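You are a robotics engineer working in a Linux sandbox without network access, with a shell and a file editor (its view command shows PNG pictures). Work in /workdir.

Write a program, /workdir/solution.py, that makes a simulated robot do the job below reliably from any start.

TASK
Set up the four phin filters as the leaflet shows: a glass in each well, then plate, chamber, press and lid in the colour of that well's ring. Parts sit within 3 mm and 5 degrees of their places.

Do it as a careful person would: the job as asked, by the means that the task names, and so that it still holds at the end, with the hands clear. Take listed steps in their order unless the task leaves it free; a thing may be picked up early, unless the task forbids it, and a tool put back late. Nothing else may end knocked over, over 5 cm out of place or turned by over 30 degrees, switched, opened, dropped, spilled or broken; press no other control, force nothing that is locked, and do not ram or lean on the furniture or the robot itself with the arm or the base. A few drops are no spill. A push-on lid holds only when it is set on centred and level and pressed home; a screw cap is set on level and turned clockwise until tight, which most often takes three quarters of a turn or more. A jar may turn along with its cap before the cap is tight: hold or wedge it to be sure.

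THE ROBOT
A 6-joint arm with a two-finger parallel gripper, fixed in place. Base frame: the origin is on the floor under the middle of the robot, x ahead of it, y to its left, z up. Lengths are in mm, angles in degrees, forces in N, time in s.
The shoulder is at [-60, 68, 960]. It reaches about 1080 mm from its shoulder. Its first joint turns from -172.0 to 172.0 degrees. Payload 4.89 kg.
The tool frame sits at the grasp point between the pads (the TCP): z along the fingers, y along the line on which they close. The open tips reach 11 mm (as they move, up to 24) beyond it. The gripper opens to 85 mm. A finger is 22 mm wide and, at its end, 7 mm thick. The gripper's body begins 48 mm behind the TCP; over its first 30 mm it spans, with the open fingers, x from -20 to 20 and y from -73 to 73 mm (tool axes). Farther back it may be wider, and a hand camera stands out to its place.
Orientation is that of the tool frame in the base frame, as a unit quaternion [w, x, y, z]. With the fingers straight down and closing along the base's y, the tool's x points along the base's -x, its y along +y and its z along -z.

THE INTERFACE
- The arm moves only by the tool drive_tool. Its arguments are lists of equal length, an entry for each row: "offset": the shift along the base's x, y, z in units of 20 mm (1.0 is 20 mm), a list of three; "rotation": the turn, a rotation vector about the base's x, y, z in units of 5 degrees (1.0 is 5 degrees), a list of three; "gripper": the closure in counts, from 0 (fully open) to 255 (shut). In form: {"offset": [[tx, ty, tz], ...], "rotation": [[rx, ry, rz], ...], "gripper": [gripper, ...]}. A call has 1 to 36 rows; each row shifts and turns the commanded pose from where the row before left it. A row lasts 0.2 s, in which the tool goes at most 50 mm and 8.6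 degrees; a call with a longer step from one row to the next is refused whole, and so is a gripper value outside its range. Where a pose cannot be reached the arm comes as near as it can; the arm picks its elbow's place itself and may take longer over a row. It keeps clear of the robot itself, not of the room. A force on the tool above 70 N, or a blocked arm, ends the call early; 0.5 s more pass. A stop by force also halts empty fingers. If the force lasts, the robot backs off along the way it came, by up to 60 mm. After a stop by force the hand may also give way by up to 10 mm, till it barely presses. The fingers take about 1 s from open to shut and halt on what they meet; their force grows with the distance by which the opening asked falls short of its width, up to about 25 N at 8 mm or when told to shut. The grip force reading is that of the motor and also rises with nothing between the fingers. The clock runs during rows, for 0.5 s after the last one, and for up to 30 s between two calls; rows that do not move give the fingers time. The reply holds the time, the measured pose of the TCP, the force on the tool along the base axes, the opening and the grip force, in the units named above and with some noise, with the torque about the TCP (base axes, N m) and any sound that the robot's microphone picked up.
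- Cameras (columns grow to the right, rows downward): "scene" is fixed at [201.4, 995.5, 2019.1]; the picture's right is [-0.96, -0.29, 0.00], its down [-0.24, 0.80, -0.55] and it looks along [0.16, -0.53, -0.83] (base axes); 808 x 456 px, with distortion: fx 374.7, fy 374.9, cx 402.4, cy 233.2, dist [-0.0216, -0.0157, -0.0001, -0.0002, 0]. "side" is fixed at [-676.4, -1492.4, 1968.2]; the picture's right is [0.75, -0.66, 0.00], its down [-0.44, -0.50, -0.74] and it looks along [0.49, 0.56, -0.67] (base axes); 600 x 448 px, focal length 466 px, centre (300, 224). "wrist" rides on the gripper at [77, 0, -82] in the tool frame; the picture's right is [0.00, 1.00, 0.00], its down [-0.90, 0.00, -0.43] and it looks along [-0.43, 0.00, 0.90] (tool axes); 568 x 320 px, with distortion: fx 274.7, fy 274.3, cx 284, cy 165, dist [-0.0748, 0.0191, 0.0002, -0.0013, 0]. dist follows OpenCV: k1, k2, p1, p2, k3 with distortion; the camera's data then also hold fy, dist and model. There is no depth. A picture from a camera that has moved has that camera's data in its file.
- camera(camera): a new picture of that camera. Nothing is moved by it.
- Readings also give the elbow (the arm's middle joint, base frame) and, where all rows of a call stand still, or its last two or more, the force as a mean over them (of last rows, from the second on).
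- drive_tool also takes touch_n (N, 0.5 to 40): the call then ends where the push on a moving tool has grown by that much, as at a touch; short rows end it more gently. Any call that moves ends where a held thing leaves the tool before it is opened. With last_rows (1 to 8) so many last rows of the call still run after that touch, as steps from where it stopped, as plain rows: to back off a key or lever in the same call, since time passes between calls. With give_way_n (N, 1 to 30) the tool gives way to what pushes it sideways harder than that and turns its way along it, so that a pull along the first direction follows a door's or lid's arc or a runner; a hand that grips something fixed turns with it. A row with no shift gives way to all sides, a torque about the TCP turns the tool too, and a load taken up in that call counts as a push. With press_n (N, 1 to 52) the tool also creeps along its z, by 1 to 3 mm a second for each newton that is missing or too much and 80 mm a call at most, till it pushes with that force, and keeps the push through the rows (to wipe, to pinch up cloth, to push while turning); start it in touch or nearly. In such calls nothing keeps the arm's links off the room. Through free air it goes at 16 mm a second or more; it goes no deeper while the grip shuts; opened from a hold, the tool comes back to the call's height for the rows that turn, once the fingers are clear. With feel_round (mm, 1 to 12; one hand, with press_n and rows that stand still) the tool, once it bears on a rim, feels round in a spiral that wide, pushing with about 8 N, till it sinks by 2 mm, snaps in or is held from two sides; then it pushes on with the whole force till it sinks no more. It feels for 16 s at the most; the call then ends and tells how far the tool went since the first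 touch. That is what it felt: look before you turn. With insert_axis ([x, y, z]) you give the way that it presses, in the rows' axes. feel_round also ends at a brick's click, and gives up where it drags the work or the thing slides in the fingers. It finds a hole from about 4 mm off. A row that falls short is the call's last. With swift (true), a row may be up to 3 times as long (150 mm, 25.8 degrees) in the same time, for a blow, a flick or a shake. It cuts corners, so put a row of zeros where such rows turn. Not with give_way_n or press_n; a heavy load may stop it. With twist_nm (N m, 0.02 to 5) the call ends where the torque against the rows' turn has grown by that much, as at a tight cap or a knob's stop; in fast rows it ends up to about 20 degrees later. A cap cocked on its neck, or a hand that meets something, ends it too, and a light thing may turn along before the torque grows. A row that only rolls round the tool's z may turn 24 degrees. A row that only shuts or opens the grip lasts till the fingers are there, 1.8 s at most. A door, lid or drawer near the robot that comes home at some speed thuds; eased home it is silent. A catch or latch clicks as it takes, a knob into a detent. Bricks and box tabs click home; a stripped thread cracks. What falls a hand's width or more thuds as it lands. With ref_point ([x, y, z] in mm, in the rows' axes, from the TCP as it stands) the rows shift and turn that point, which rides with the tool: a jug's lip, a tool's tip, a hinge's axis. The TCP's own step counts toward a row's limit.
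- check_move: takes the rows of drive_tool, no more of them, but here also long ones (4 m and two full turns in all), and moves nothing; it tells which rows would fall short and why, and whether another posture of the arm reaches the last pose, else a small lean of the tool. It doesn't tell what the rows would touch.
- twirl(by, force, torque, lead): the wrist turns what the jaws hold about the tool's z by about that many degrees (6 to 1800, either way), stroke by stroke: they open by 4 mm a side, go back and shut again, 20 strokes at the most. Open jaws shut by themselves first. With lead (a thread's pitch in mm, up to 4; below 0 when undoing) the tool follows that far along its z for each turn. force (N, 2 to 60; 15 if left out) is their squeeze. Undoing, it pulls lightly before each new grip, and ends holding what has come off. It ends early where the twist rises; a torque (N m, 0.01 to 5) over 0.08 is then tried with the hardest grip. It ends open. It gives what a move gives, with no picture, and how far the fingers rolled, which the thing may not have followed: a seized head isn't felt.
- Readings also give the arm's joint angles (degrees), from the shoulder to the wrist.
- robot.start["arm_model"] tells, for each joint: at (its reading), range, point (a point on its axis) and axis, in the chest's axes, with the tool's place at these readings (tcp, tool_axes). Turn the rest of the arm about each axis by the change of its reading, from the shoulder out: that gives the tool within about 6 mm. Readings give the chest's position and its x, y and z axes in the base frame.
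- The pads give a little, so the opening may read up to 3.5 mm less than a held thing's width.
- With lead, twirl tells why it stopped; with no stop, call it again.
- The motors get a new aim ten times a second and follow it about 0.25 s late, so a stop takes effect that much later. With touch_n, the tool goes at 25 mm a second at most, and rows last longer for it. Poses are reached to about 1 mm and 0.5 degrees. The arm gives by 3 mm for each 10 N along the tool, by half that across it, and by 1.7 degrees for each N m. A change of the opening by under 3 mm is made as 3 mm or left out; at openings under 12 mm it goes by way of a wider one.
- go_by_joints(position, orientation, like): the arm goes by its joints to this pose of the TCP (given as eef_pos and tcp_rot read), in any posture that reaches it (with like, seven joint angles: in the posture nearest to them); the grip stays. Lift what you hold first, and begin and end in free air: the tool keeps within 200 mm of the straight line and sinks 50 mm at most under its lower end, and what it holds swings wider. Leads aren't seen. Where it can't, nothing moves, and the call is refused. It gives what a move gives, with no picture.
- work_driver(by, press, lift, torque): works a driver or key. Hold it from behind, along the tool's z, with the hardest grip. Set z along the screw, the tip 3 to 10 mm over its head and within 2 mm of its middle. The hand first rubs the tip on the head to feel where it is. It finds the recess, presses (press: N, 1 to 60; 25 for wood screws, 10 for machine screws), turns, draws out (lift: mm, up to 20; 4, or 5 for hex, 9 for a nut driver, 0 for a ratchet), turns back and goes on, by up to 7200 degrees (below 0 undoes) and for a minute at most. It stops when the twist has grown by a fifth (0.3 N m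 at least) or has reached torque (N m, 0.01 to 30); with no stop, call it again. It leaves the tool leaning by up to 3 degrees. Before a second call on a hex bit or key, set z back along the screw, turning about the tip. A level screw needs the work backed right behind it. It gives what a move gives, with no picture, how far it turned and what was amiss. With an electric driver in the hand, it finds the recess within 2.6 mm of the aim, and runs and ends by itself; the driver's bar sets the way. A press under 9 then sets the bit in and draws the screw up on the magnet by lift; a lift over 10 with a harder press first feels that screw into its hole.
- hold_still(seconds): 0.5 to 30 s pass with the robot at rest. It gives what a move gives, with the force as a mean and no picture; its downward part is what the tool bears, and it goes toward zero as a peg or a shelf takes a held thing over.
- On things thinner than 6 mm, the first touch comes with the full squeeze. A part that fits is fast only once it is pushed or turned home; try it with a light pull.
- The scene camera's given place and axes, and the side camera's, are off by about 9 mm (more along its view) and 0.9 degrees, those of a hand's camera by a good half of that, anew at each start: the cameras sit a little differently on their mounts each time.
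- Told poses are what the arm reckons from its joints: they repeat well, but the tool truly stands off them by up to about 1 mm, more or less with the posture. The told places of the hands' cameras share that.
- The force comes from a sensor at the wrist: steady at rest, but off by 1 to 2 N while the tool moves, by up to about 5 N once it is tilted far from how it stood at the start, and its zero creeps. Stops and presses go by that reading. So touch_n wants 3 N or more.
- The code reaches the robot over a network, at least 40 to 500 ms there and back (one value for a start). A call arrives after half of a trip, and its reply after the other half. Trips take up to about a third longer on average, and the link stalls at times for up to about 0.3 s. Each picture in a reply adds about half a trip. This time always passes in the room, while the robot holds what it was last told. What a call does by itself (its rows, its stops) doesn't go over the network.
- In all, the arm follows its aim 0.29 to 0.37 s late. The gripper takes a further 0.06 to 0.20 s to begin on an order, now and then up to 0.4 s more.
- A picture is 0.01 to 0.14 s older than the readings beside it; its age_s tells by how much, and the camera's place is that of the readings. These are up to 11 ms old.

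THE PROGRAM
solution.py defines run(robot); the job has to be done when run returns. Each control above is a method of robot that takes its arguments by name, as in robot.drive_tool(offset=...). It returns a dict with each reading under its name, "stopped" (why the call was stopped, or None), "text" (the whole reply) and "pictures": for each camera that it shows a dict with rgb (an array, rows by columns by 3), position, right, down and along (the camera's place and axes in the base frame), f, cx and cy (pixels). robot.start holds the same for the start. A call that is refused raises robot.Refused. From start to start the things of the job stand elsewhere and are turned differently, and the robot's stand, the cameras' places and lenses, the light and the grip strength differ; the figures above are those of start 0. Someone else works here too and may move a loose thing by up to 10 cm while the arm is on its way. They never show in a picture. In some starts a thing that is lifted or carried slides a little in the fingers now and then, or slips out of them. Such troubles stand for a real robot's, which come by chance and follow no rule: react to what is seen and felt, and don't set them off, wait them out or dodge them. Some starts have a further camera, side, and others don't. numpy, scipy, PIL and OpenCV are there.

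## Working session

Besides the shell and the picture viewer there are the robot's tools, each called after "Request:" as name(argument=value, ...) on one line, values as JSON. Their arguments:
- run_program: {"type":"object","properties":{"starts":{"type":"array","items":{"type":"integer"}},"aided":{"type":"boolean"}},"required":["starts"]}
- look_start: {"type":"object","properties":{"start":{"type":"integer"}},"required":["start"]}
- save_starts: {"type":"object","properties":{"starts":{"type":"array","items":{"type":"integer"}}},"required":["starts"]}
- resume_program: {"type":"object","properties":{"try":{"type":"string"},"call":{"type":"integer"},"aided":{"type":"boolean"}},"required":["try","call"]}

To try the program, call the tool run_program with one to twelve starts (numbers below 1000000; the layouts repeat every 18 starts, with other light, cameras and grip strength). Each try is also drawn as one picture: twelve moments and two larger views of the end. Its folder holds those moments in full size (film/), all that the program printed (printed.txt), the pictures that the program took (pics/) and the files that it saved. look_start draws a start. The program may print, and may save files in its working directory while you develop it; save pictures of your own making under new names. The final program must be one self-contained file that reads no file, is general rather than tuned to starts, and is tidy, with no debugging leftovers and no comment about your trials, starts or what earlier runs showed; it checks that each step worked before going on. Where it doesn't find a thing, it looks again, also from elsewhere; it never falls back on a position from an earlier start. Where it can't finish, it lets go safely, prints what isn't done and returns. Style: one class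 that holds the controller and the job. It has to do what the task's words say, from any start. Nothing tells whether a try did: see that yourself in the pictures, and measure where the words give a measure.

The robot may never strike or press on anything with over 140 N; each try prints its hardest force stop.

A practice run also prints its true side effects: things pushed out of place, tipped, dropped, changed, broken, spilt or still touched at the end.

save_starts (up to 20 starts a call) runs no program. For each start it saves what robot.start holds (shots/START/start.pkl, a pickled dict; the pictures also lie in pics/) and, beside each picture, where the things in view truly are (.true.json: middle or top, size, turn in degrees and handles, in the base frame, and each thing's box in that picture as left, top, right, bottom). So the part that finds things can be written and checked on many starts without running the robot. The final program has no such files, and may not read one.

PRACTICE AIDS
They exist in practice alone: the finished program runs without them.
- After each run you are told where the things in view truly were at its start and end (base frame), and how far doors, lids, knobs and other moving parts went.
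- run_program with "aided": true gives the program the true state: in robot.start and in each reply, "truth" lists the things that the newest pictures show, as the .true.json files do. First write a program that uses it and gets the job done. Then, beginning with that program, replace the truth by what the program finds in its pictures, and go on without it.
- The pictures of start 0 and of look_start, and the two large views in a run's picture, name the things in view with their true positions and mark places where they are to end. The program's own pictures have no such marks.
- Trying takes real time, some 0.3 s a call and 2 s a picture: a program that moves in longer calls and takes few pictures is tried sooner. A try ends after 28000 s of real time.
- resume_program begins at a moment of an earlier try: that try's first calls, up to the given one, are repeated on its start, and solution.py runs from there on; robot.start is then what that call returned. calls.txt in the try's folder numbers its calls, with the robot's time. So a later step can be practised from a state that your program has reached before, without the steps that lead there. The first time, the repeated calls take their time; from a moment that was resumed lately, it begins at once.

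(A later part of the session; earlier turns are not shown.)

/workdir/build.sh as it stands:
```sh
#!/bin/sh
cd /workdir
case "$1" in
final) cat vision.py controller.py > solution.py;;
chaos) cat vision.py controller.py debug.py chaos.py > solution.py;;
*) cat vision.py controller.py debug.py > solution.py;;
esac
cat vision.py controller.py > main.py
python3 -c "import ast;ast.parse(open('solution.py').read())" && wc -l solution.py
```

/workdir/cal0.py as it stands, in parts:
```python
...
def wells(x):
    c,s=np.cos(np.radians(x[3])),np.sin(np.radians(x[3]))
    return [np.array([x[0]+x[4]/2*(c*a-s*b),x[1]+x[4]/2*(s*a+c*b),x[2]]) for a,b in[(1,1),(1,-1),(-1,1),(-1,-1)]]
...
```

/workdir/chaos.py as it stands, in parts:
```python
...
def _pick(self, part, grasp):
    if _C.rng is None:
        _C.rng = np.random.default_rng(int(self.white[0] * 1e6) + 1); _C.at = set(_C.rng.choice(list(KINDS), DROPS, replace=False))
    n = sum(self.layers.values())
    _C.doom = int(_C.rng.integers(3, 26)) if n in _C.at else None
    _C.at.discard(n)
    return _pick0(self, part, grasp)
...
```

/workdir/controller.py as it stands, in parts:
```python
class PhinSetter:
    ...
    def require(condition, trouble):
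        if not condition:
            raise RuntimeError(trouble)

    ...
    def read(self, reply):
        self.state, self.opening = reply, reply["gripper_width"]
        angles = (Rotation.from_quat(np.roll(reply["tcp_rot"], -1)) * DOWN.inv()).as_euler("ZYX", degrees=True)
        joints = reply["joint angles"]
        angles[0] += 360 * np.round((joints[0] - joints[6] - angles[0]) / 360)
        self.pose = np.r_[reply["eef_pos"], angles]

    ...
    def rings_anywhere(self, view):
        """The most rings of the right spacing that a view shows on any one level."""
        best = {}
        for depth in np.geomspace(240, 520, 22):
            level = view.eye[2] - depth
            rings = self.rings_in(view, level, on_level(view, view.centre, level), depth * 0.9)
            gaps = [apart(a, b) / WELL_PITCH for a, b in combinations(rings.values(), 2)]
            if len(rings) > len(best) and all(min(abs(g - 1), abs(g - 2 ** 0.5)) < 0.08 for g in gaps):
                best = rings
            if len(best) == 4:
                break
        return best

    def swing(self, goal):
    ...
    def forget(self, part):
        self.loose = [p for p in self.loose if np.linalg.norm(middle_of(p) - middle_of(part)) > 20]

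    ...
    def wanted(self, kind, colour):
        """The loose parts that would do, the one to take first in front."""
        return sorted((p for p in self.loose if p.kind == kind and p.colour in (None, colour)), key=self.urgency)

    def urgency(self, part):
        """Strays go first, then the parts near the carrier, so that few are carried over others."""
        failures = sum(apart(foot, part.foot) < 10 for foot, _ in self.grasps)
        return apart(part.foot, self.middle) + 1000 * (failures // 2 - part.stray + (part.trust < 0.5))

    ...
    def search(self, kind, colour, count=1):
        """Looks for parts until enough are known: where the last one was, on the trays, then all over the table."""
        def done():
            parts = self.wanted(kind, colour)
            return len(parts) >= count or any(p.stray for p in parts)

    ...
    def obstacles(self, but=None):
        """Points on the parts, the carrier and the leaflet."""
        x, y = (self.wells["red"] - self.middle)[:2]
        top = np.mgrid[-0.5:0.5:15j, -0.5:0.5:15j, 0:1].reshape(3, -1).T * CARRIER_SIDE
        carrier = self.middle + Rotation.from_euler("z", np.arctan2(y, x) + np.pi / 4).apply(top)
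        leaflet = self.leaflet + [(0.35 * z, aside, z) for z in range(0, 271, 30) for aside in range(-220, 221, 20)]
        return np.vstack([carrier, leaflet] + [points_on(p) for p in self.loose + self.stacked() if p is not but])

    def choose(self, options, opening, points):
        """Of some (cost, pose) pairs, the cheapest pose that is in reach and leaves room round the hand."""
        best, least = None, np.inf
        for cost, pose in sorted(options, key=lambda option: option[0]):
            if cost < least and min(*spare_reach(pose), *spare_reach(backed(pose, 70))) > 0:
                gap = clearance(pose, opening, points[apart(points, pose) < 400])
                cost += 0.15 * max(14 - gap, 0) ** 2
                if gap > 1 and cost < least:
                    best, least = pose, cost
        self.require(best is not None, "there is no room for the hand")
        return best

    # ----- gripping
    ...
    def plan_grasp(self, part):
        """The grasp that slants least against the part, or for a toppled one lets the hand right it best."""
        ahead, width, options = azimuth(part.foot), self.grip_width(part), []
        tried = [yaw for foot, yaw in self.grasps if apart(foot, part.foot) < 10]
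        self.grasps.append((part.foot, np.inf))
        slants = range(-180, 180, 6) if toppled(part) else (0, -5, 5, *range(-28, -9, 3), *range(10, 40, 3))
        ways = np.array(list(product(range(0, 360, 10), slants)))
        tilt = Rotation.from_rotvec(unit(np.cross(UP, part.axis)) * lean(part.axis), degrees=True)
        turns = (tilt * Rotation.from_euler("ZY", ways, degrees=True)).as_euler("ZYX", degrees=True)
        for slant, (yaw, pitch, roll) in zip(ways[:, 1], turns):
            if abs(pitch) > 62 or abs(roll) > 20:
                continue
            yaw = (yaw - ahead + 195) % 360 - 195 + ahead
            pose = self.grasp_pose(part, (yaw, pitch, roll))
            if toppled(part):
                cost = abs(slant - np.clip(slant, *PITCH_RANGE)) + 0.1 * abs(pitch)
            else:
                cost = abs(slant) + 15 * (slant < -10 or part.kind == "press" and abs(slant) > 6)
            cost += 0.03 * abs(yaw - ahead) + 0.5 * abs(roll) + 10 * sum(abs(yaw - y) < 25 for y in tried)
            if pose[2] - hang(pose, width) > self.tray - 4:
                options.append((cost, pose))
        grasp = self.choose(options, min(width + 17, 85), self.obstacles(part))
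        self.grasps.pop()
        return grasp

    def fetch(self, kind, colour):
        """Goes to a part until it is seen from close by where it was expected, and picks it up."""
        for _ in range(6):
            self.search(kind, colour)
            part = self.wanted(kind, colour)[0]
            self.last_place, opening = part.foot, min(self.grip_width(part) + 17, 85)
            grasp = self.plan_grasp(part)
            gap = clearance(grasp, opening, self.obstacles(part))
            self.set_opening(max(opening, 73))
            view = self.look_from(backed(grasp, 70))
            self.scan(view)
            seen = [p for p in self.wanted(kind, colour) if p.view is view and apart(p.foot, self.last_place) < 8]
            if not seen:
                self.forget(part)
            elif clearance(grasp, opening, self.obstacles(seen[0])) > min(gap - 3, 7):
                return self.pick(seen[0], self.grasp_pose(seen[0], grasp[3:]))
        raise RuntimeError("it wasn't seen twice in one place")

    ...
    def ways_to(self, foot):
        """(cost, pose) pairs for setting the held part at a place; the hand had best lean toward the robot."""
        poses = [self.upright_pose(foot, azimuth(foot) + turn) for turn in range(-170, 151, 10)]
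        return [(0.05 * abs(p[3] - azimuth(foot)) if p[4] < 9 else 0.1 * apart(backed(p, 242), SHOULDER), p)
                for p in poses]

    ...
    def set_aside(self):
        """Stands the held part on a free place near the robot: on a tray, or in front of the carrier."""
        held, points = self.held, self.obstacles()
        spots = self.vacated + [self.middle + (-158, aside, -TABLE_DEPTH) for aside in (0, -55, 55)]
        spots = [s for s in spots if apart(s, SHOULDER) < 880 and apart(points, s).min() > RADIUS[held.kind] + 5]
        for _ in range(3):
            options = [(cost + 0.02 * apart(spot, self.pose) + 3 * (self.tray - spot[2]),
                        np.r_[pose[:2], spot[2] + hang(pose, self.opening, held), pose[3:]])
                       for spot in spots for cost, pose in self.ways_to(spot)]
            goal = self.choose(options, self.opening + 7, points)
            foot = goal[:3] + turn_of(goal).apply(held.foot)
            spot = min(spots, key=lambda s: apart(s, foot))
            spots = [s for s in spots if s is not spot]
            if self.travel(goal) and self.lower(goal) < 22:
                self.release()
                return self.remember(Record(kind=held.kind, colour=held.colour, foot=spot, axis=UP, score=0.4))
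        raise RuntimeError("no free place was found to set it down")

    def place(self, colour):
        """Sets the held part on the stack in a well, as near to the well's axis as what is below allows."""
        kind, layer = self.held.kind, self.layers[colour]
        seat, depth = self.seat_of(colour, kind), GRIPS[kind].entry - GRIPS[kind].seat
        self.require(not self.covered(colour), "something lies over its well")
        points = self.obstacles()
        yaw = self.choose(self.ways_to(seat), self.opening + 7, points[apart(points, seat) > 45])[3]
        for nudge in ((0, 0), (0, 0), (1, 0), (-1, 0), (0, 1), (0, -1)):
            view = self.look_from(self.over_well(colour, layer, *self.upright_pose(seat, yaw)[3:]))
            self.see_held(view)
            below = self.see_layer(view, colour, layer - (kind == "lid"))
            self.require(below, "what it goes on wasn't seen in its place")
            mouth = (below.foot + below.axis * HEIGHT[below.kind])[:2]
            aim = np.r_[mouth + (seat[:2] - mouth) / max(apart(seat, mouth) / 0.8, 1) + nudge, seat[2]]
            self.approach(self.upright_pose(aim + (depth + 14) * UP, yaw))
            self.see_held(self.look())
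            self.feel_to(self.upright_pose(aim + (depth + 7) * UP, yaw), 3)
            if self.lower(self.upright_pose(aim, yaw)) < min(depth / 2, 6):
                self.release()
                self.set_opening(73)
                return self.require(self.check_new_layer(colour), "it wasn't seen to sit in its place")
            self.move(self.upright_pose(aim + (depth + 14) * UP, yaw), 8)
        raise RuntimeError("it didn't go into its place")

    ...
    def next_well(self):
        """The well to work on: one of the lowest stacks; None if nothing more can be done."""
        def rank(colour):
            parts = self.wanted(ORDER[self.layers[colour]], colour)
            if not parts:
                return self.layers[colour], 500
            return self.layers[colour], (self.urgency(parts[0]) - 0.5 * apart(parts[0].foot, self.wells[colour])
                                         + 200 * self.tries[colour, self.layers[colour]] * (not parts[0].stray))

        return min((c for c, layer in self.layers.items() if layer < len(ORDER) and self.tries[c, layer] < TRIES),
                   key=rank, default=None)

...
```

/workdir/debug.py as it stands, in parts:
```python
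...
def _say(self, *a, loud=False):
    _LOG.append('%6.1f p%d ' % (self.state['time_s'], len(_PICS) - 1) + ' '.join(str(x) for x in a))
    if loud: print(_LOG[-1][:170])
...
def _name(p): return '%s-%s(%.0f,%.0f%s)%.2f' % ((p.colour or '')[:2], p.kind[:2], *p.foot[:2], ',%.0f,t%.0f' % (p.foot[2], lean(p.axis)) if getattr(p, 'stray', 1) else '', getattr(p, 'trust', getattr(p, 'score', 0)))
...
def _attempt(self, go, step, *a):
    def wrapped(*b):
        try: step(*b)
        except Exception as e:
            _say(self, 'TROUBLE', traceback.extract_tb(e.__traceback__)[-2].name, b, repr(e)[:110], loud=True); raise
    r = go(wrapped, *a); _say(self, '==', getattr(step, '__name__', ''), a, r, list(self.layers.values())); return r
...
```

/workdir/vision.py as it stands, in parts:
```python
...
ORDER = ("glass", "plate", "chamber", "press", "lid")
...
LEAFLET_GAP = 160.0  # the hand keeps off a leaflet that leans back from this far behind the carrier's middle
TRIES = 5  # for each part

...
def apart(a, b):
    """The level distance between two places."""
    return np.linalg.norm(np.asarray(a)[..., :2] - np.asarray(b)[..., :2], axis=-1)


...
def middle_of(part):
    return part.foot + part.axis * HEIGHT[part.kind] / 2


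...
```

```bash
cd /workdir && python3 - <<'EOF'
v=open('vision.py').read(); c=open('controller.py').read()
def rep(s,a,b):
    assert s.count(a)==1,(a,s.count(a)); return s.replace(a,b)
c=rep(c,'''        self.require(best is not None, "there is no room for the hand")
        return best
''','''        return best
''')
c=rep(c,'''the cheapest pose that is in reach and leaves room round the hand."""''','''the cheapest pose that is in reach and leaves room round the hand, if any."""''')
c=rep(c,'''        self.grasps.append((part.foot, np.inf))
        slants''','''        slants''')
c=rep(c,'''        grasp = self.choose(options, min(width + 17, 85), self.obstacles(part))
        self.grasps.pop()
        return grasp
''','''        return self.choose(options, min(width + 17, 85), self.obstacles(part))
''')
c=rep(c,'''            grasp = self.plan_grasp(part)
''','''            grasp = self.plan_grasp(part)
            if grasp is None:
                self.grasps.append((part.foot, np.inf))
                self.forget(part)
                raise RuntimeError("there was no room to grip it")
''')
c=rep(c,'''            goal = self.choose(options, self.opening + 7, points)
''','''            goal = self.choose(options, self.opening + 7, points)
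            if goal is None:
                break
''')
c=rep(c,'''        yaw = self.choose(self.ways_to(seat), self.opening + 7, points[apart(points, seat) > 45])[3]
''','''        goal = self.choose(self.ways_to(seat), self.opening + 7, points[apart(points, seat) > 45])
        self.require(goal is not None, "there was no room for the hand at its well")
        yaw = goal[3]
''')
c=rep(c,'''        """The well to work on: one of the lowest stacks; None if nothing more can be done."""
        def rank(colour):
            parts = self.wanted(ORDER[self.layers[colour]], colour)
            if not parts:
                return self.layers[colour], 500
            return self.layers[colour], (self.urgency(parts[0]) - 0.5 * apart(parts[0].foot, self.wells[colour])
                                         + 200 * self.tries[colour, self.layers[colour]] * (not parts[0].stray))
''','''        """The well to work on, if any: one of the lowest stacks, unless it has failed so often that it must wait."""
        def rank(colour):
            layer = self.layers[colour]
            tries, parts = self.tries[colour, layer], self.wanted(ORDER[layer], colour)
            costs = [self.urgency(p) - 0.5 * apart(p.foot, self.wells[colour]) + 200 * tries * (not p.stray)
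                     for p in parts[:1]]
            return tries >= TRIES - 2, layer, min(costs, default=500)
''')
v=rep(v,"TRIES = 5  #","TRIES = 7  #")
open('vision.py','w').write(v); open('controller.py','w').write(c)
EOF
grep -n "0.8 + 0.6" controller.py; ./build.sh; awk 'length>120' main.py
```

```text
285:            centred = apart(middle_of(part), self.wells[colour]) < 0.8 + 0.6 * self.tries[colour, layer]
1303 solution.py
```

```bash
cd /workdir && python3 - <<'EOF'
c=open('controller.py').read()
a='''            centred = apart(middle_of(part), self.wells[colour]) < 0.8 + 0.6 * self.tries[colour, layer]
            if centred or part.kind == "press":
'''
assert a in c
c=c.replace(a,'''            allowed = 3.0 if part.kind == "press" else min(0.8 + 0.6 * self.tries[colour, layer], 2.6)
            if apart(middle_of(part), self.wells[colour]) < allowed:
''')
open('controller.py','w').write(c)
EOF
cat > st.py <<'EOF'
import re,sys,glob,numpy as np
from collections import defaultdict
D=defaultdict(list)
for pat in sys.argv[1:]:
  for f in sorted(glob.glob(f'runs/{pat}*/log.txt')):
    L=open(f).read().split('\n')
    for a,b in zip(L,L[1:]):
        m=re.search(r'layer (\w+) (\w+) (ok|NO) d \[(.*?)\] lean (\S+) sc (\S+)',b)
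        if m and 'lower miss' in a:
            d=np.array(m[4].split(),float); D[m[2]].append((np.hypot(*d[:2]),d[2],float(m[5]),float(m[6]),m[3]=='ok',*d[:2]))
np.set_printoptions(precision=2,suppress=True)
for k,v in D.items():
    v=np.array(v); print(k,len(v),'ok',v[:,4].mean().round(2),'off',np.percentile(v[:,0],[50,90,99,100]),'dz',np.percentile(v[:,1],[0,100]),'lean',v[:,2].max(),'sc',np.percentile(v[:,3],[0,5,50]),'bias',v[:,5:].mean(0))
EOF
python3 st.py 012 013 014
```

```text
glass 93 ok 1.0 off [0.73 1.3  1.67 1.86] dz [-1.6  0.2] lean 1.2 sc [0.85 0.88 0.92] bias [-0.35 -0.38]
plate 88 ok 1.0 off [0.54 1.02 1.28 1.48] dz [-0.7  1.4] lean 2.8 sc [0.66 0.72 0.78] bias [-0.13 -0.18]
chamber 85 ok 1.0 off [0.42 0.73 1.01 1.12] dz [-0.4  1. ] lean 1.1 sc [0.81 0.83 0.85] bias [-0.04  0.03]
press 180 ok 0.33 off [1.7  3.17 5.57 6.  ] dz [-0.1  0.1] lean 1.0 sc [0.23 0.27 0.39] bias [0.77 0.35]
lid 63 ok 1.0 off [0.85 1.34 1.68 1.98] dz [-0.5  1.3] lean 1.1 sc [0.79 0.82 0.87] bias [-0.49 -0.53]
```

```bash
cd /workdir && python3 st.py 013 014 | grep press; python3 - <<'EOF'
d=open('debug.py').read()
d=d.replace('''repr(e)[:110], loud=True); raise''','''repr(e)[:110], loud=True); _say(self, 'loose', ' '.join(_name(p) for p in self.loose)); raise''')
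open('debug.py','w').write(d)
EOF
sed -i 's/integers(3, 26)/integers(8, 24)/' chaos.py; ./build.sh chaos
```

```text
press 60 ok 0.98 off [0.92 1.57 2.04 2.05] dz [-0.1  0. ] lean 1.0 sc [0.43 0.54 0.61] bias [0.32 0.25]
1332 solution.py
```

Request:
run_program(starts=[36,37,38,40,41,43,44,45,48,49], aided=true)

```text
start 36: the program ran to its end; ended at 1339 s after 627 calls; force stops 0; side effects: none; picture: runs/015_start36/film.png
truly, at the start (base frame, mm): phin carrier middle [516.0, 514.0, 743.0], turned 100.0 degrees; phin glass middle [618.0, 327.0, 772.0], turned -88.0 degrees; red phin plate middle [610.0, 844.0, 743.0], turned -90.0 degrees; red phin chamber middle [474.0, 224.0, 761.0], turned -88.0 degrees; red phin press middle [536.0, 695.0, 755.0], turned -90.0 degrees; red phin lid middle [389.0, 893.0, 746.0], turned -90.0 degrees; phin glass middle [622.0, 229.0, 772.0], turned -88.0 degrees; gold phin plate middle [609.0, 744.0, 743.0], turned -90.0 degrees; gold phin chamber middle [546.0, 275.0, 761.0], turned -88.0 degrees; gold phin press middle [537.0, 795.0, 755.0], turned -90.0 degrees; gold phin lid middle [402.0, 172.0, 746.0], turned -88.0 degrees; phin glass middle [625.0, 131.0, 772.0], turned -88.0 degrees; blue phin plate middle [463.0, 745.0, 743.0], turned -90.0 degrees; blue phin chamber middle [477.0, 126.0, 761.0], turned -88.0 degrees; blue phin press middle [389.0, 795.0, 755.0], turned -90.0 degrees; blue phin lid middle [398.0, 270.0, 746.0], turned -88.0 degrees
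truly, at the end (base frame, mm): phin carrier middle [516.0, 514.0, 743.0], turned 100.0 degrees; phin glass middle [455.0, 556.0, 780.0], turned -73.0 degrees; red phin plate middle [475.0, 453.0, 819.0], turned -113.0 degrees; red phin chamber middle [474.0, 453.0, 846.0], turned -77.0 degrees; red phin press middle [475.0, 454.0, 843.0], turned -150.0 degrees; red phin lid middle [474.0, 453.0, 879.0], turned -113.0 degrees; phin glass middle [558.0, 574.0, 780.0], turned -69.0 degrees; gold phin plate middle [456.0, 556.0, 819.0], turned -85.0 degrees; gold phin chamber middle [456.0, 556.0, 846.0], turned -64.0 degrees; gold phin press middle [455.0, 555.0, 843.0], turned -95.0 degrees; gold phin lid middle [455.0, 555.0, 879.0], turned -59.0 degrees; phin glass middle [577.0, 471.0, 780.0], turned -55.0 degrees; blue phin plate middle [576.0, 471.0, 819.0], turned -108.0 degrees; blue phin chamber middle [576.0, 471.0, 846.0], turned -63.0 degrees; blue phin press middle [576.0, 471.0, 843.0], turned -118.0 degrees; blue phin lid middle [576.0, 471.0, 879.0], turned -86.0 degrees
 194.3 p26 SOUND heard: thud
 197.1 p26 DROP None glass [569.  276.5 892.7  26.8   0.    0. ]
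 197.1 p26 TROUBLE travel ('blue',) RuntimeError('dropped')
 729.6 p88 DROP red press [536.1 693.7 942.7  30.    0.1  -0.3]
 729.6 p88 TROUBLE travel ('red',) RuntimeError('dropped')
 992.5 p119 SOUND heard: thud
 995.0 p119 DROP red press [521.7 588.3 953.3  33.8   0.1  -0.1]
 995.0 p119 TROUBLE travel ('red',) RuntimeError('dropped')
layers [5, 5, 5, 5] sim 1339 real 881 pics 166

start 37: the program ran to its end; ended at 1702 s after 740 calls; force stops 0; side effects: none; picture: runs/015_start37/film.png
truly, at the start (base frame, mm): phin carrier middle [588.0, 418.0, 743.0], turned -84.0 degrees; phin glass middle [612.0, 222.0, 772.0], turned -92.0 degrees; red phin plate middle [613.0, 750.0, 743.0], turned -90.0 degrees; red phin chamber middle [460.0, 130.0, 761.0], turned -92.0 degrees; red phin press middle [540.0, 600.0, 755.0], turned -90.0 degrees; red phin lid middle [392.0, 798.0, 746.0], turned -90.0 degrees; phin glass middle [608.0, 124.0, 772.0], turned -92.0 degrees; gold phin plate middle [613.0, 650.0, 743.0], turned -90.0 degrees; gold phin chamber middle [536.0, 176.0, 761.0], turned -92.0 degrees; gold phin press middle [540.0, 700.0, 755.0], turned -90.0 degrees; gold phin lid middle [384.0, 84.0, 746.0], turned -92.0 degrees; phin glass middle [604.0, 26.0, 772.0], turned -92.0 degrees; blue phin plate middle [467.0, 650.0, 743.0], turned -90.0 degrees; blue phin chamber middle [456.0, 32.0, 761.0], turned -92.0 degrees; blue phin press middle [392.0, 700.0, 755.0], turned -90.0 degrees; blue phin lid middle [388.0, 182.0, 746.0], turned -92.0 degrees
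truly, at the end (base frame, mm): phin carrier middle [588.0, 418.0, 743.0], turned -84.0 degrees; phin glass middle [530.0, 465.0, 780.0], turned -119.0 degrees; red phin plate middle [634.0, 475.0, 819.0], turned -99.0 degrees; red phin chamber middle [634.0, 476.0, 846.0], turned -72.0 degrees; red phin press middle [633.0, 476.0, 843.0], turned -62.0 degrees; red phin lid middle [634.0, 475.0, 879.0], turned -121.0 degrees; phin glass middle [634.0, 475.0, 780.0], turned -82.0 degrees; gold phin plate middle [645.0, 372.0, 819.0], turned -132.0 degrees; gold phin chamber middle [646.0, 372.0, 846.0], turned -80.0 degrees; gold phin press middle [645.0, 373.0, 843.0], turned -118.0 degrees; gold phin lid middle [645.0, 372.0, 879.0], turned -69.0 degrees; phin glass middle [541.0, 360.0, 780.0], turned -55.0 degrees; blue phin plate middle [530.0, 464.0, 819.0], turned -105.0 degrees; blue phin chamber middle [530.0, 465.0, 846.0], turned -48.0 degrees; blue phin press middle [529.0, 465.0, 843.0], turned -105.0 degrees; blue phin lid middle [529.0, 464.0, 879.0], turned -77.0 degrees
 111.6 p16 DROP None glass [573.1 487.5 893.9  44.1  -0.4  -0.2]
 111.6 p16 TROUBLE travel ('blue',) RuntimeError('dropped')
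 423.3 p48 DROP gold plate [675.6 454.2 910.8  36.7  -0.    0.1]
 423.3 p48 TROUBLE travel ('gold',) RuntimeError('dropped')
 874.9 p102 SOUND heard: thud
 877.5 p102 DROP red press [624.4 543.7 955.   39.5   0.   -0.1]
 877.5 p102 TROUBLE travel ('red',) RuntimeError('dropped')
layers [5, 5, 5, 5] sim 1702 real 1187 pics 209

start 38: the program ran to its end; ended at 1300 s after 662 calls; force stops 0; side effects: none; picture: runs/015_start38/film.png
truly, at the start (base frame, mm): phin carrier middle [524.0, 370.0, 743.0], turned -94.0 degrees; phin glass middle [608.0, 166.0, 772.0], turned -93.0 degrees; red phin plate middle [614.0, 691.0, 743.0], turned -91.0 degrees; red phin chamber middle [455.0, 76.0, 761.0], turned -93.0 degrees; red phin press middle [537.0, 543.0, 755.0], turned -91.0 degrees; red phin lid middle [394.0, 744.0, 746.0], turned -91.0 degrees; phin glass middle [603.0, 68.0, 772.0], turned -93.0 degrees; gold phin plate middle [612.0, 591.0, 743.0], turned -91.0 degrees; gold phin chamber middle [531.0, 121.0, 761.0], turned -93.0 degrees; gold phin press middle [540.0, 643.0, 755.0], turned -91.0 degrees; gold phin lid middle [379.0, 31.0, 746.0], turned -93.0 degrees; phin glass middle [598.0, -29.0, 772.0], turned -93.0 degrees; blue phin plate middle [466.0, 595.0, 743.0], turned -91.0 degrees; blue phin chamber middle [450.0, -22.0, 761.0], turned -93.0 degrees; blue phin press middle [392.0, 646.0, 755.0], turned -91.0 degrees; blue phin lid middle [384.0, 129.0, 746.0], turned -93.0 degrees
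truly, at the end (base frame, mm): phin carrier middle [524.0, 370.0, 743.0], turned -94.0 degrees; phin glass middle [475.0, 426.0, 780.0], turned -137.0 degrees; red phin plate middle [579.0, 419.0, 819.0], turned -103.0 degrees; red phin chamber middle [579.0, 419.0, 846.0], turned -64.0 degrees; red phin press middle [579.0, 419.0, 843.0], turned -63.0 degrees; red phin lid middle [579.0, 418.0, 879.0], turned -123.0 degrees; phin glass middle [579.0, 419.0, 780.0], turned -84.0 degrees; gold phin plate middle [571.0, 315.0, 819.0], turned -110.0 degrees; gold phin chamber middle [571.0, 316.0, 846.0], turned -72.0 degrees; gold phin press middle [570.0, 316.0, 843.0], turned -110.0 degrees; gold phin lid middle [571.0, 315.0, 879.0], turned -70.0 degrees; phin glass middle [572.0, 315.0, 780.0], turned -61.0 degrees; blue phin plate middle [475.0, 426.0, 819.0], turned -105.0 degrees; blue phin chamber middle [475.0, 427.0, 846.0], turned -48.0 degrees; blue phin press middle [474.0, 427.0, 843.0], turned -106.0 degrees; blue phin lid middle [475.0, 426.0, 879.0], turned -60.0 degrees
 104.3 p16 SOUND heard: thud
 107.2 p16 DROP None glass [567.8 291.3 895.4  36.8   0.2   0.2]
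 107.2 p16 TROUBLE travel ('blue',) RuntimeError('dropped')
 773.6 p96 SOUND heard: thud
 776.1 p96 DROP green press [523.  507.2 955.6  46.8  -0.6   0.1]
 776.1 p96 TROUBLE travel ('green',) RuntimeError('dropped')
 906.2 p115 SOUND heard: thud
 908.7 p115 DROP green press [526.7 548.9 952.5  48.4   0.5   0.2]
 908.7 p115 TROUBLE travel ('green',) RuntimeError('dropped')
1062.4 p137 RESEAT green lid
1139.3 p147 RESEAT blue lid
1213.6 p157 RESEAT gold lid
layers [5, 5, 5, 5] sim 1300 real 856 pics 172

start 40: the program ran to its end; ended at 5098 s after 1933 calls; force stops 0; side effects: none; picture: runs/015_start40/film.png
truly, at the start (base frame, mm): phin carrier middle [583.0, 429.0, 743.0], turned -87.0 degrees; phin glass middle [671.0, 227.0, 772.0], turned -91.0 degrees; red phin plate middle [658.0, 745.0, 743.0], turned -95.0 degrees; red phin chamber middle [520.0, 133.0, 761.0], turned -91.0 degrees; red phin press middle [573.0, 601.0, 755.0], turned -95.0 degrees; red phin lid middle [441.0, 810.0, 746.0], turned -95.0 degrees; phin glass middle [668.0, 129.0, 772.0], turned -91.0 degrees; gold phin plate middle [650.0, 646.0, 743.0], turned -95.0 degrees; gold phin chamber middle [596.0, 180.0, 761.0], turned -91.0 degrees; gold phin press middle [581.0, 701.0, 755.0], turned -95.0 degrees; gold phin lid middle [445.0, 86.0, 746.0], turned -91.0 degrees; phin glass middle [666.0, 31.0, 772.0], turned -91.0 degrees; blue phin plate middle [504.0, 657.0, 743.0], turned -95.0 degrees; blue phin chamber middle [518.0, 35.0, 761.0], turned -91.0 degrees; blue phin press middle [433.0, 713.0, 755.0], turned -95.0 degrees; blue phin lid middle [448.0, 184.0, 746.0], turned -91.0 degrees
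truly, at the end (base frame, mm): phin carrier middle [583.0, 429.0, 743.0], turned -87.0 degrees; phin glass middle [638.0, 381.0, 780.0], turned -95.0 degrees; red phin plate middle [631.0, 453.0, 820.0], turned -102.0 degrees; red phin chamber middle [631.0, 439.0, 843.0], turned -68.0 degrees; red phin press middle [631.0, 440.0, 840.0], turned -71.0 degrees; red phin lid middle [441.0, 810.0, 746.0], turned -95.0 degrees; phin glass middle [631.0, 473.0, 786.0], turned -76.0 degrees; gold phin plate middle [639.0, 380.0, 819.0], turned -114.0 degrees; gold phin chamber middle [639.0, 379.0, 846.0], turned -82.0 degrees; gold phin press middle [638.0, 380.0, 843.0], turned -107.0 degrees; gold phin lid middle [638.0, 380.0, 879.0], turned -68.0 degrees; phin glass middle [528.0, 478.0, 780.0], turned 10.0 degrees; blue phin plate middle [528.0, 478.0, 819.0], turned 13.0 degrees; blue phin chamber middle [520.0, 230.0, 761.0], turned 14.0 degrees; blue phin press middle [572.0, 601.0, 755.0], turned 60.0 degrees; blue phin lid middle [448.0, 184.0, 746.0], turned -91.0 degrees
sn't found")
3233.9 p391 TROUBLE search ('red',) RuntimeError("it wasn't found")
3254.3 p395 TROUBLE search ('red', 1) RuntimeError("it wasn't found")
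3274.6 p399 TROUBLE search ('red', 1) RuntimeError("it wasn't found")
3274.6 p399 TROUBLE search ('red',) RuntimeError("it wasn't found")
3295.0 p403 TROUBLE search ('red', 1) RuntimeError("it wasn't found")
3315.3 p407 TROUBLE search ('red', 1) RuntimeError("it wasn't found")
3315.3 p407 TROUBLE search ('red',) RuntimeError("it wasn't found")
3335.6 p411 TROUBLE search ('red', 1) RuntimeError("it wasn't found")
3355.9 p415 TROUBLE search ('red', 1) RuntimeError("it wasn't found")
3414.3 p422 TROUBLE pick ('blue',) RuntimeError("it wasn't between the fingers")
3966.6 p500 TROUBLE search ('red',) RuntimeError("it wasn't found")
4520.2 p572 TROUBLE search ('red', 0) RuntimeError("it wasn't found")
4544.0 p576 TROUBLE search ('red', 0) RuntimeError("it wasn't found")
4544.0 p576 TROUBLE search ('red',) RuntimeError("it wasn't found")
4565.2 p580 TROUBLE search ('red', 0) RuntimeError("it wasn't found")
4586.3 p584 TROUBLE search ('red', 0) RuntimeError("it wasn't found")
4586.3 p584 TROUBLE search ('red',) RuntimeError("it wasn't found")
4607.4 p588 TROUBLE search ('red', 0) RuntimeError("it wasn't found")
4628.4 p592 TROUBLE search ('red', 0) RuntimeError("it wasn't found")
4628.4 p592 TROUBLE search ('red',) RuntimeError("it wasn't found")
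4649.4 p596 TROUBLE search ('red', 0) RuntimeError("it wasn't found")
4670.5 p600 TROUBLE search ('red', 0) RuntimeError("it wasn't found")
4688.9 p602 TROUBLE pick ('blue',) RuntimeError("it wasn't between the fingers")
4739.4 p611 TROUBLE pick ('blue',) RuntimeError("it wasn't between the fingers")
4903.1 p634 TROUBLE search ('red',) RuntimeError("it wasn't found")
4922.9 p638 TROUBLE search ('red', 0) RuntimeError("it wasn't found")
4944.4 p642 TROUBLE search ('red', 0) RuntimeError("it wasn't found")
4944.4 p642 TROUBLE search ('red',) RuntimeError("it wasn't found")
4965.9 p646 TROUBLE search ('red', 0) RuntimeError("it wasn't found")
4987.3 p650 TROUBLE search ('red', 0) RuntimeError("it wasn't found")
5006.6 p652 TROUBLE pick ('blue',) RuntimeError("it wasn't between the fingers")
5056.0 p661 TROUBLE pick ('blue',) RuntimeError("it wasn't between the fingers")
Not done: glass, plate, chamber, press, lid of the red filter.
Not done: chamber, press, lid of the blue filter.
The last trouble: it wasn't between the fingers.
layers [0, 5, 5, 2] sim 5098 real 3169 pics 672

start 41: the program ran to its end; ended at 2244 s after 835 calls; force stops 0; side effects: none; picture: runs/015_start41/film.png
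truly, at the start (base frame, mm): phin carrier middle [559.0, 362.0, 743.0], turned 88.0 degrees; phin glass middle [675.0, 176.0, 772.0], turned -93.0 degrees; red phin plate middle [675.0, 680.0, 743.0], turned -97.0 degrees; red phin chamber middle [522.0, 86.0, 761.0], turned -93.0 degrees; red phin press middle [585.0, 540.0, 755.0], turned -97.0 degrees; red phin lid middle [461.0, 753.0, 746.0], turned -97.0 degrees; phin glass middle [670.0, 78.0, 772.0], turned -93.0 degrees; gold phin plate middle [663.0, 581.0, 743.0], turned -97.0 degrees; gold phin chamber middle [599.0, 131.0, 761.0], turned -93.0 degrees; gold phin press middle [597.0, 639.0, 755.0], turned -97.0 degrees; gold phin lid middle [446.0, 41.0, 746.0], turned -93.0 degrees; phin glass middle [665.0, -20.0, 772.0], turned -93.0 degrees; blue phin plate middle [518.0, 598.0, 743.0], turned -97.0 degrees; blue phin chamber middle [517.0, -12.0, 761.0], turned -93.0 degrees; blue phin press middle [450.0, 656.0, 755.0], turned -97.0 degrees; blue phin lid middle [451.0, 139.0, 746.0], turned -93.0 degrees
truly, at the end (base frame, mm): phin carrier middle [559.0, 362.0, 743.0], turned 88.0 degrees; phin glass middle [612.0, 413.0, 780.0], turned -78.0 degrees; red phin plate middle [675.0, 680.0, 743.0], turned -97.0 degrees; red phin chamber middle [522.0, 86.0, 761.0], turned -93.0 degrees; red phin press middle [585.0, 540.0, 755.0], turned -97.0 degrees; red phin lid middle [461.0, 753.0, 746.0], turned -97.0 degrees; phin glass middle [781.0, 367.0, 756.0], turned 154.0 degrees; gold phin plate middle [508.0, 416.0, 819.0], turned -94.0 degrees; gold phin chamber middle [508.0, 416.0, 846.0], turned -60.0 degrees; gold phin press middle [508.0, 415.0, 843.0], turned -104.0 degrees; gold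 phin lid middle [508.0, 416.0, 879.0], turned -60.0 degrees; phin glass middle [608.0, 309.0, 780.0], turned -64.0 degrees; blue phin plate middle [609.0, 308.0, 819.0], turned -118.0 degrees; blue phin chamber middle [609.0, 308.0, 846.0], turned -64.0 degrees; blue phin press middle [609.0, 308.0, 843.0], turned -128.0 degrees; blue phin lid middle [608.0, 308.0, 879.0], turned -83.0 degrees
 168.3 p21 DROP None glass [657.4 387.9 894.4  35.7   0.1   0.1]
 168.3 p21 TROUBLE travel ('green',) RuntimeError('dropped')
 240.0 p30 TROUBLE install ('red',) RuntimeError('there was no room to grip it')
 311.8 p39 TROUBLE install ('red',) RuntimeError('there was no room to grip it')
 381.9 p48 TROUBLE install ('red',) RuntimeError('there was no room to grip it')
 452.7 p57 TROUBLE install ('red',) RuntimeError('there was no room to grip it')
 575.2 p71 RESEAT blue glass
 673.9 p81 TROUBLE install ('red',) RuntimeError('there was no room to grip it')
 917.6 p109 SOUND heard: thud
 920.7 p109 DROP green chamber [593.6 320.  902.3  28.6  -0.4  -0.2]
 920.7 p109 TROUBLE travel ('green',) RuntimeError('dropped')
1893.0 p213 RESEAT green lid
1983.8 p223 RESEAT blue lid
2074.3 p233 TROUBLE install ('red',) RuntimeError('there was no room to grip it')
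2152.6 p244 TROUBLE install ('red',) RuntimeError('there was no room to grip it')
Not done: glass, plate, chamber, press, lid of the red filter.
The last trouble: there was no room to grip it.
layers [0, 5, 5, 5] sim 2244 real 1587 pics 259

start 43: the program ran to its end; ended at 2175 s after 799 calls; force stops 0; side effects: none; picture: runs/015_start43/film.png
truly, at the start (base frame, mm): phin carrier middle [598.0, 432.0, 743.0], turned -89.0 degrees; phin glass middle [650.0, 242.0, 772.0], turned -81.0 degrees; red phin plate middle [663.0, 750.0, 743.0], turned -90.0 degrees; red phin chamber middle [519.0, 121.0, 761.0], turned -81.0 degrees; red phin press middle [590.0, 600.0, 755.0], turned -90.0 degrees; red phin lid middle [442.0, 798.0, 746.0], turned -90.0 degrees; phin glass middle [665.0, 145.0, 772.0], turned -81.0 degrees; gold phin plate middle [663.0, 650.0, 743.0], turned -90.0 degrees; gold phin chamber middle [584.0, 182.0, 761.0], turned -81.0 degrees; gold phin press middle [590.0, 700.0, 755.0], turned -90.0 degrees; gold phin lid middle [454.0, 61.0, 746.0], turned -81.0 degrees; phin glass middle [681.0, 48.0, 772.0], turned -81.0 degrees; blue phin plate middle [517.0, 650.0, 743.0], turned -90.0 degrees; blue phin chamber middle [535.0, 25.0, 761.0], turned -81.0 degrees; blue phin press middle [442.0, 700.0, 755.0], turned -90.0 degrees; blue phin lid middle [438.0, 158.0, 746.0], turned -81.0 degrees
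truly, at the end (base frame, mm): phin carrier middle [598.0, 432.0, 743.0], turned -89.0 degrees; red phin plate middle [649.0, 485.0, 819.0], turned -60.0 degrees; red phin chamber middle [649.0, 485.0, 846.0], turned 85.0 degrees; red phin press middle [649.0, 485.0, 843.0], turned -71.0 degrees; red phin lid middle [649.0, 485.0, 879.0], turned -111.0 degrees; phin glass middle [649.0, 485.0, 780.0], turned -84.0 degrees; gold phin plate middle [650.0, 381.0, 819.0], turned -108.0 degrees; gold phin chamber middle [650.0, 380.0, 846.0], turned -68.0 degrees; gold phin press middle [650.0, 381.0, 843.0], turned -96.0 degrees; gold phin lid middle [650.0, 381.0, 879.0], turned -58.0 degrees; blue phin plate middle [545.0, 483.0, 819.0], turned -96.0 degrees; blue phin chamber middle [545.0, 484.0, 846.0], turned -39.0 degrees; blue phin press middle [545.0, 483.0, 843.0], turned 126.0 degrees; blue phin lid middle [545.0, 483.0, 879.0], turned -56.0 degrees; phin glass middle [651.0, 381.0, 780.0], turned -58.0 degrees; green phin plate middle [546.0, 380.0, 819.0], turned -107.0 degrees
 542.4 p56 DROP red chamber [651.1 425.8 928.3  32.2   0.2   0.1]
 542.4 p56 TROUBLE travel ('red',) RuntimeError('dropped')
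1484.0 p153 DROP gold press [589.7 700.1 889.5  50.2   0.1  -0.2]
1484.0 p153 TROUBLE travel ('gold',) RuntimeError('dropped')
1676.6 p174 SOUND heard: thud
1679.7 p174 DROP blue press [582.  534.  996.2  45.2   0.2  -0.2]
1679.7 p174 TROUBLE travel ('blue',) RuntimeError('dropped')
layers [5, 5, 5, 5] sim 2175 real 1394 pics 227

start 44: the program ran to its end; ended at 1453 s after 618 calls; force stops 0; side effects: none; picture: runs/015_start44/film.png
truly, at the start (base frame, mm): phin carrier middle [540.0, 510.0, 743.0], turned 7.0 degrees; phin glass middle [617.0, 328.0, 772.0], turned -90.0 degrees; red phin plate middle [618.0, 833.0, 743.0], turned -95.0 degrees; red phin chamber middle [469.0, 230.0, 761.0], turned -90.0 degrees; red phin press middle [533.0, 689.0, 755.0], turned -95.0 degrees; red phin lid middle [401.0, 898.0, 746.0], turned -95.0 degrees; phin glass middle [617.0, 230.0, 772.0], turned -90.0 degrees; gold phin plate middle [610.0, 733.0, 743.0], turned -95.0 degrees; gold phin chamber middle [543.0, 279.0, 761.0], turned -90.0 degrees; gold phin press middle [541.0, 789.0, 755.0], turned -95.0 degrees; gold phin lid middle [395.0, 181.0, 746.0], turned -90.0 degrees; phin glass middle [617.0, 132.0, 772.0], turned -90.0 degrees; blue phin plate middle [465.0, 744.0, 743.0], turned -95.0 degrees; blue phin chamber middle [469.0, 132.0, 761.0], turned -90.0 degrees; blue phin press middle [394.0, 800.0, 755.0], turned -95.0 degrees; blue phin lid middle [395.0, 279.0, 746.0], turned -90.0 degrees
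truly, at the end (base frame, mm): phin carrier middle [540.0, 510.0, 743.0], turned 7.0 degrees; phin glass middle [481.0, 555.0, 780.0], turned -68.0 degrees; red phin plate middle [481.0, 555.0, 819.0], turned -102.0 degrees; red phin chamber middle [482.0, 556.0, 846.0], turned -66.0 degrees; red phin press middle [481.0, 557.0, 843.0], turned -72.0 degrees; red phin lid middle [482.0, 555.0, 879.0], turned -132.0 degrees; phin glass middle [585.0, 567.0, 780.0], turned -72.0 degrees; gold phin plate middle [585.0, 567.0, 819.0], turned -97.0 degrees; gold phin chamber middle [585.0, 568.0, 846.0], turned -73.0 degrees; gold phin press middle [584.0, 567.0, 843.0], turned -108.0 degrees; gold phin lid middle [586.0, 567.0, 879.0], turned -6.0 degrees; phin glass middle [495.0, 452.0, 780.0], turned -54.0 degrees; blue phin plate middle [495.0, 451.0, 819.0], turned -109.0 degrees; blue phin chamber middle [494.0, 452.0, 846.0], turned -66.0 degrees; blue phin press middle [494.0, 451.0, 843.0], turned -118.0 degrees; blue phin lid middle [495.0, 451.0, 879.0], turned -86.0 degrees
 544.9 p60 SOUND heard: thud
 548.1 p60 DROP green chamber [592.2 456.4 947.3  40.5   0.2   0.2]
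 548.1 p60 TROUBLE travel ('green',) RuntimeError('dropped')
 754.5 p83 DROP blue chamber [490.7 257.6 880.4  29.2  -0.4  -0.3]
 754.5 p83 TROUBLE travel ('blue',) RuntimeError('dropped')
1211.0 p130 SOUND heard: thud
1214.0 p130 DROP gold lid [466.8 318.3 928.3  35.2   0.2   0.1]
1214.0 p130 TROUBLE travel ('gold',) RuntimeError('dropped')
layers [5, 5, 5, 5] sim 1453 real 949 pics 162

start 45: the program ran to its end; ended at 3205 s after 1254 calls; force stops 0; side effects: none; picture: runs/015_start45/film.png
truly, at the start (base frame, mm): phin carrier middle [577.0, 461.0, 743.0], turned 174.0 degrees; phin glass middle [656.0, 283.0, 772.0], turned -90.0 degrees; red phin plate middle [661.0, 788.0, 743.0], turned -96.0 degrees; red phin chamber middle [508.0, 186.0, 761.0], turned -90.0 degrees; red phin press middle [572.0, 647.0, 755.0], turned -96.0 degrees; red phin lid middle [446.0, 860.0, 746.0], turned -96.0 degrees; phin glass middle [656.0, 185.0, 772.0], turned -90.0 degrees; gold phin plate middle [650.0, 689.0, 743.0], turned -96.0 degrees; gold phin chamber middle [582.0, 234.0, 761.0], turned -90.0 degrees; gold phin press middle [583.0, 746.0, 755.0], turned -96.0 degrees; gold phin lid middle [434.0, 137.0, 746.0], turned -90.0 degrees; phin glass middle [656.0, 87.0, 772.0], turned -90.0 degrees; blue phin plate middle [505.0, 704.0, 743.0], turned -96.0 degrees; blue phin chamber middle [508.0, 88.0, 761.0], turned -90.0 degrees; blue phin press middle [436.0, 762.0, 755.0], turned -96.0 degrees; blue phin lid middle [434.0, 235.0, 746.0], turned -90.0 degrees
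truly, at the end (base frame, mm): phin carrier middle [577.0, 461.0, 743.0], turned 174.0 degrees; phin glass middle [531.0, 519.0, 780.0], turned -73.0 degrees; red phin plate middle [624.0, 403.0, 819.0], turned -121.0 degrees; red phin chamber middle [623.0, 404.0, 846.0], turned -74.0 degrees; red phin press middle [624.0, 404.0, 843.0], turned -92.0 degrees; red phin lid middle [624.0, 403.0, 879.0], turned -131.0 degrees; phin glass middle [635.0, 508.0, 780.0], turned -79.0 degrees; gold phin plate middle [520.0, 414.0, 819.0], turned -105.0 degrees; gold phin chamber middle [560.0, 451.0, 783.0], turned -49.0 degrees; gold phin press middle [583.0, 746.0, 755.0], turned -96.0 degrees; gold phin lid middle [434.0, 137.0, 746.0], turned -90.0 degrees; phin glass middle [624.0, 404.0, 780.0], turned -65.0 degrees; blue phin plate middle [635.0, 508.0, 819.0], turned -115.0 degrees; blue phin chamber middle [635.0, 508.0, 846.0], turned -59.0 degrees; blue phin press middle [635.0, 507.0, 843.0], turned -134.0 degrees; blue phin lid middle [634.0, 507.0, 879.0], turned -61.0 degrees
 470.6 p60 DROP gold chamber [562.6 455.6 951.7  41.9   0.3  -0.4]
 470.6 p60 TROUBLE travel ('gold',) RuntimeError('dropped')
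 960.3 p123 TROUBLE install ('gold',) RuntimeError('there was no room to grip it')
1067.9 p138 TROUBLE install ('gold',) RuntimeError('there was no room to grip it')
1533.6 p201 TROUBLE install ('gold',) RuntimeError('there was no room to grip it')
1854.8 p248 TROUBLE install ('gold',) RuntimeError('there was no room to grip it')
2114.7 p280 DROP blue press [566.4 645.7 952.2  50.1  -0.1  -0. ]
2114.7 p280 TROUBLE travel ('blue',) RuntimeError('dropped')
2320.6 p305 DROP blue lid [493.6 309.9 913.1  32.7  -0.    0.1]
2320.6 p305 TROUBLE travel ('blue',) RuntimeError('dropped')
2509.4 p331 TROUBLE install ('gold',) RuntimeError('there was no room to grip it')
2799.8 p378 TROUBLE install ('gold',) RuntimeError('there was no room to grip it')
Not done: chamber, press, lid of the gold filter.
The last trouble: there was no room to grip it.
layers [5, 2, 5, 5] sim 3205 real 2293 pics 441

start 48: the program ran to its end; ended at 3275 s after 1263 calls; force stops 0; side effects: phin chamber blue on the floor; picture: runs/015_start48/film.png
truly, at the start (base frame, mm): phin carrier middle [603.0, 419.0, 743.0], turned -7.0 degrees; phin glass middle [719.0, 235.0, 772.0], turned -92.0 degrees; red phin plate middle [711.0, 752.0, 743.0], turned -88.0 degrees; red phin chamber middle [567.0, 143.0, 761.0], turned -92.0 degrees; red phin press middle [642.0, 600.0, 755.0], turned -88.0 degrees; red phin lid middle [488.0, 793.0, 746.0], turned -88.0 degrees; phin glass middle [715.0, 137.0, 772.0], turned -92.0 degrees; gold phin plate middle [714.0, 652.0, 743.0], turned -88.0 degrees; gold phin chamber middle [643.0, 189.0, 761.0], turned -92.0 degrees; gold phin press middle [639.0, 700.0, 755.0], turned -88.0 degrees; gold phin lid middle [492.0, 96.0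, 746.0], turned -92.0 degrees; phin glass middle [712.0, 39.0, 772.0], turned -92.0 degrees; blue phin plate middle [568.0, 648.0, 743.0], turned -88.0 degrees; blue phin chamber middle [564.0, 45.0, 761.0], turned -92.0 degrees; blue phin press middle [491.0, 695.0, 755.0], turned -88.0 degrees; blue phin lid middle [495.0, 194.0, 746.0], turned -92.0 degrees
truly, at the end (base frame, mm): phin carrier middle [603.0, 419.0, 743.0], turned -7.0 degrees; phin glass middle [648.0, 361.0, 780.0], turned -68.0 degrees; red phin plate middle [558.0, 477.0, 819.0], turned -105.0 degrees; red phin chamber middle [557.0, 477.0, 846.0], turned -63.0 degrees; red phin press middle [558.0, 477.0, 843.0], turned -94.0 degrees; red phin lid middle [557.0, 477.0, 879.0], turned -105.0 degrees; phin glass middle [558.0, 477.0, 780.0], turned -78.0 degrees; gold phin plate middle [661.0, 464.0, 819.0], turned -91.0 degrees; gold phin chamber middle [660.0, 464.0, 846.0], turned -75.0 degrees; gold phin press middle [660.0, 464.0, 843.0], turned -101.0 degrees; gold phin lid middle [661.0, 465.0, 879.0], turned -140.0 degrees; phin glass middle [545.0, 373.0, 780.0], turned -55.0 degrees; blue phin plate middle [545.0, 374.0, 819.0], turned -98.0 degrees; blue phin chamber middle [713.0, -218.0, 25.0], turned 155.0 degrees; blue phin press middle [491.0, 695.0, 755.0], turned -88.0 degrees; blue phin lid middle [495.0, 194.0, 746.0], turned -92.0 degrees
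 164.6 p23 SOUND heard: thud
 167.3 p23 DROP None glass [718.  241.6 894.6  20.3   0.2  -0.1]
 167.3 p23 TROUBLE travel ('gold',) RuntimeError('dropped')
 257.2 p34 STOP stopped in row 7: the held thing left the tool; the commande [717.5 234.  855.6  20.    0.1   0.2] w 13.7 F [0.2, -0.5, 0.0]
 258.2 p34 TROUBLE _drive ('blue',) RuntimeError('the part slipped out of the fingers')
 540.9 p68 RESEAT green plate
 817.2 p100 SOUND heard: thud
 819.0 p100 SOUND heard: thud
 819.0 p100 DROP blue chamber [565.4  84.7 863.9  13.4  -0.1  -0. ]
 819.0 p100 TROUBLE travel ('blue',) RuntimeError('dropped')
1614.6 p196 TROUBLE search ('blue', 2) RuntimeError("it wasn't found")
2423.1 p292 TROUBLE search ('blue', 2) RuntimeError("it wasn't found")
2423.1 p292 TROUBLE search ('blue',) RuntimeError("it wasn't found")
2453.0 p296 TROUBLE search ('blue', 2) RuntimeError("it wasn't found")
2473.1 p300 TROUBLE search ('blue', 2) RuntimeError("it wasn't found")
2473.1 p300 TROUBLE search ('blue',) RuntimeError("it wasn't found")
2492.7 p304 TROUBLE search ('blue', 2) RuntimeError("it wasn't found")
2512.4 p308 TROUBLE search ('blue', 2) RuntimeError("it wasn't found")
2512.4 p308 TROUBLE search ('blue',) RuntimeError("it wasn't found")
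2532.3 p312 TROUBLE search ('blue', 2) RuntimeError("it wasn't found")
2552.1 p316 TROUBLE search ('blue', 2) RuntimeError("it wasn't found")
2552.1 p316 TROUBLE search ('blue',) RuntimeError("it wasn't found")
2571.8 p320 TROUBLE search ('blue', 2) RuntimeError("it wasn't found")
2591.6 p324 TROUBLE search ('blue', 2) RuntimeError("it wasn't found")
2835.5 p348 SOUND heard: thud
2838.1 p348 DROP gold lid [655.9 406.4 956.3  31.1   0.1   0. ]
2838.1 p348 TROUBLE travel ('gold',) RuntimeError('dropped')
3181.9 p402 TROUBLE search ('blue',) RuntimeError("it wasn't found")
3200.7 p406 TROUBLE search ('blue', 2) RuntimeError("it wasn't found")
3221.0 p410 TROUBLE search ('blue', 2) RuntimeError("it wasn't found")
3221.0 p410 TROUBLE search ('blue',) RuntimeError("it wasn't found")
3240.9 p414 TROUBLE search ('blue', 2) RuntimeError("it wasn't found")
3261.2 p418 TROUBLE search ('blue', 2) RuntimeError("it wasn't found")
Not done: chamber, press, lid of the blue filter.
The last trouble: it wasn't found.
layers [5, 5, 5, 2] sim 3275 real 2194 pics 423

start 49: the program ran to its end; ended at 1402 s after 637 calls; force stops 0; side effects: none; picture: runs/015_start49/film.png
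truly, at the start (base frame, mm): phin carrier middle [686.0, 366.0, 743.0], turned -172.0 degrees; phin glass middle [767.0, 178.0, 772.0], turned -90.0 degrees; red phin plate middle [758.0, 692.0, 743.0], turned -90.0 degrees; red phin chamber middle [619.0, 54.0, 761.0], turned 179.0 degrees; red phin press middle [685.0, 542.0, 755.0], turned -90.0 degrees; red phin lid middle [537.0, 740.0, 746.0], turned -90.0 degrees; phin glass middle [767.0, 80.0, 772.0], turned -90.0 degrees; gold phin plate middle [758.0, 592.0, 743.0], turned -90.0 degrees; gold phin chamber middle [693.0, 129.0, 761.0], turned -90.0 degrees; gold phin press middle [685.0, 642.0, 755.0], turned -90.0 degrees; gold phin lid middle [545.0, 31.0, 746.0], turned -90.0 degrees; phin glass middle [767.0, -18.0, 772.0], turned -90.0 degrees; blue phin plate middle [612.0, 592.0, 743.0], turned -90.0 degrees; blue phin chamber middle [619.0, -18.0, 761.0], turned -90.0 degrees; blue phin press middle [537.0, 642.0, 755.0], turned -90.0 degrees; blue phin lid middle [545.0, 129.0, 746.0], turned -90.0 degrees
truly, at the end (base frame, mm): phin carrier middle [686.0, 366.0, 743.0], turned -172.0 degrees; phin glass middle [627.0, 410.0, 780.0], turned -84.0 degrees; red phin plate middle [746.0, 321.0, 819.0], turned -125.0 degrees; red phin chamber middle [745.0, 321.0, 846.0], turned -166.0 degrees; red phin press middle [745.0, 321.0, 843.0], turned -84.0 degrees; red phin lid middle [744.0, 321.0, 879.0], turned -125.0 degrees; phin glass middle [730.0, 424.0, 780.0], turned -88.0 degrees; gold phin plate middle [642.0, 305.0, 819.0], turned -103.0 degrees; gold phin chamber middle [642.0, 306.0, 846.0], turned -73.0 degrees; gold phin press middle [642.0, 306.0, 843.0], turned -112.0 degrees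; gold phin lid middle [642.0, 306.0, 879.0], turned -62.0 degrees; phin glass middle [746.0, 322.0, 780.0], turned -62.0 degrees; blue phin plate middle [730.0, 424.0, 819.0], turned -106.0 degrees; blue phin chamber middle [730.0, 424.0, 846.0], turned -7.0 degrees; blue phin press middle [730.0, 424.0, 843.0], turned -107.0 degrees; blue phin lid middle [730.0, 424.0, 879.0], turned -68.0 degrees
 205.1 p26 DROP None glass [734.7 181.2 895.1  39.6  -0.   -0.3]
 205.1 p26 TROUBLE travel ('red',) RuntimeError('dropped')
 391.9 p45 SOUND heard: thud
 394.8 p45 DROP None glass [775.2  83.  895.6   6.9   0.4  -0.3]
 394.8 p45 TROUBLE travel ('red',) RuntimeError('dropped')
1044.8 p118 SOUND heard: thud
1047.4 p118 DROP green press [683.1 540.  954.5  20.8 -12.8  -0. ]
1047.4 p118 TROUBLE travel ('green',) RuntimeError('dropped')
1262.8 p145 RESEAT green lid
layers [5, 5, 5, 5] sim 1402 real 907 pics 165
```

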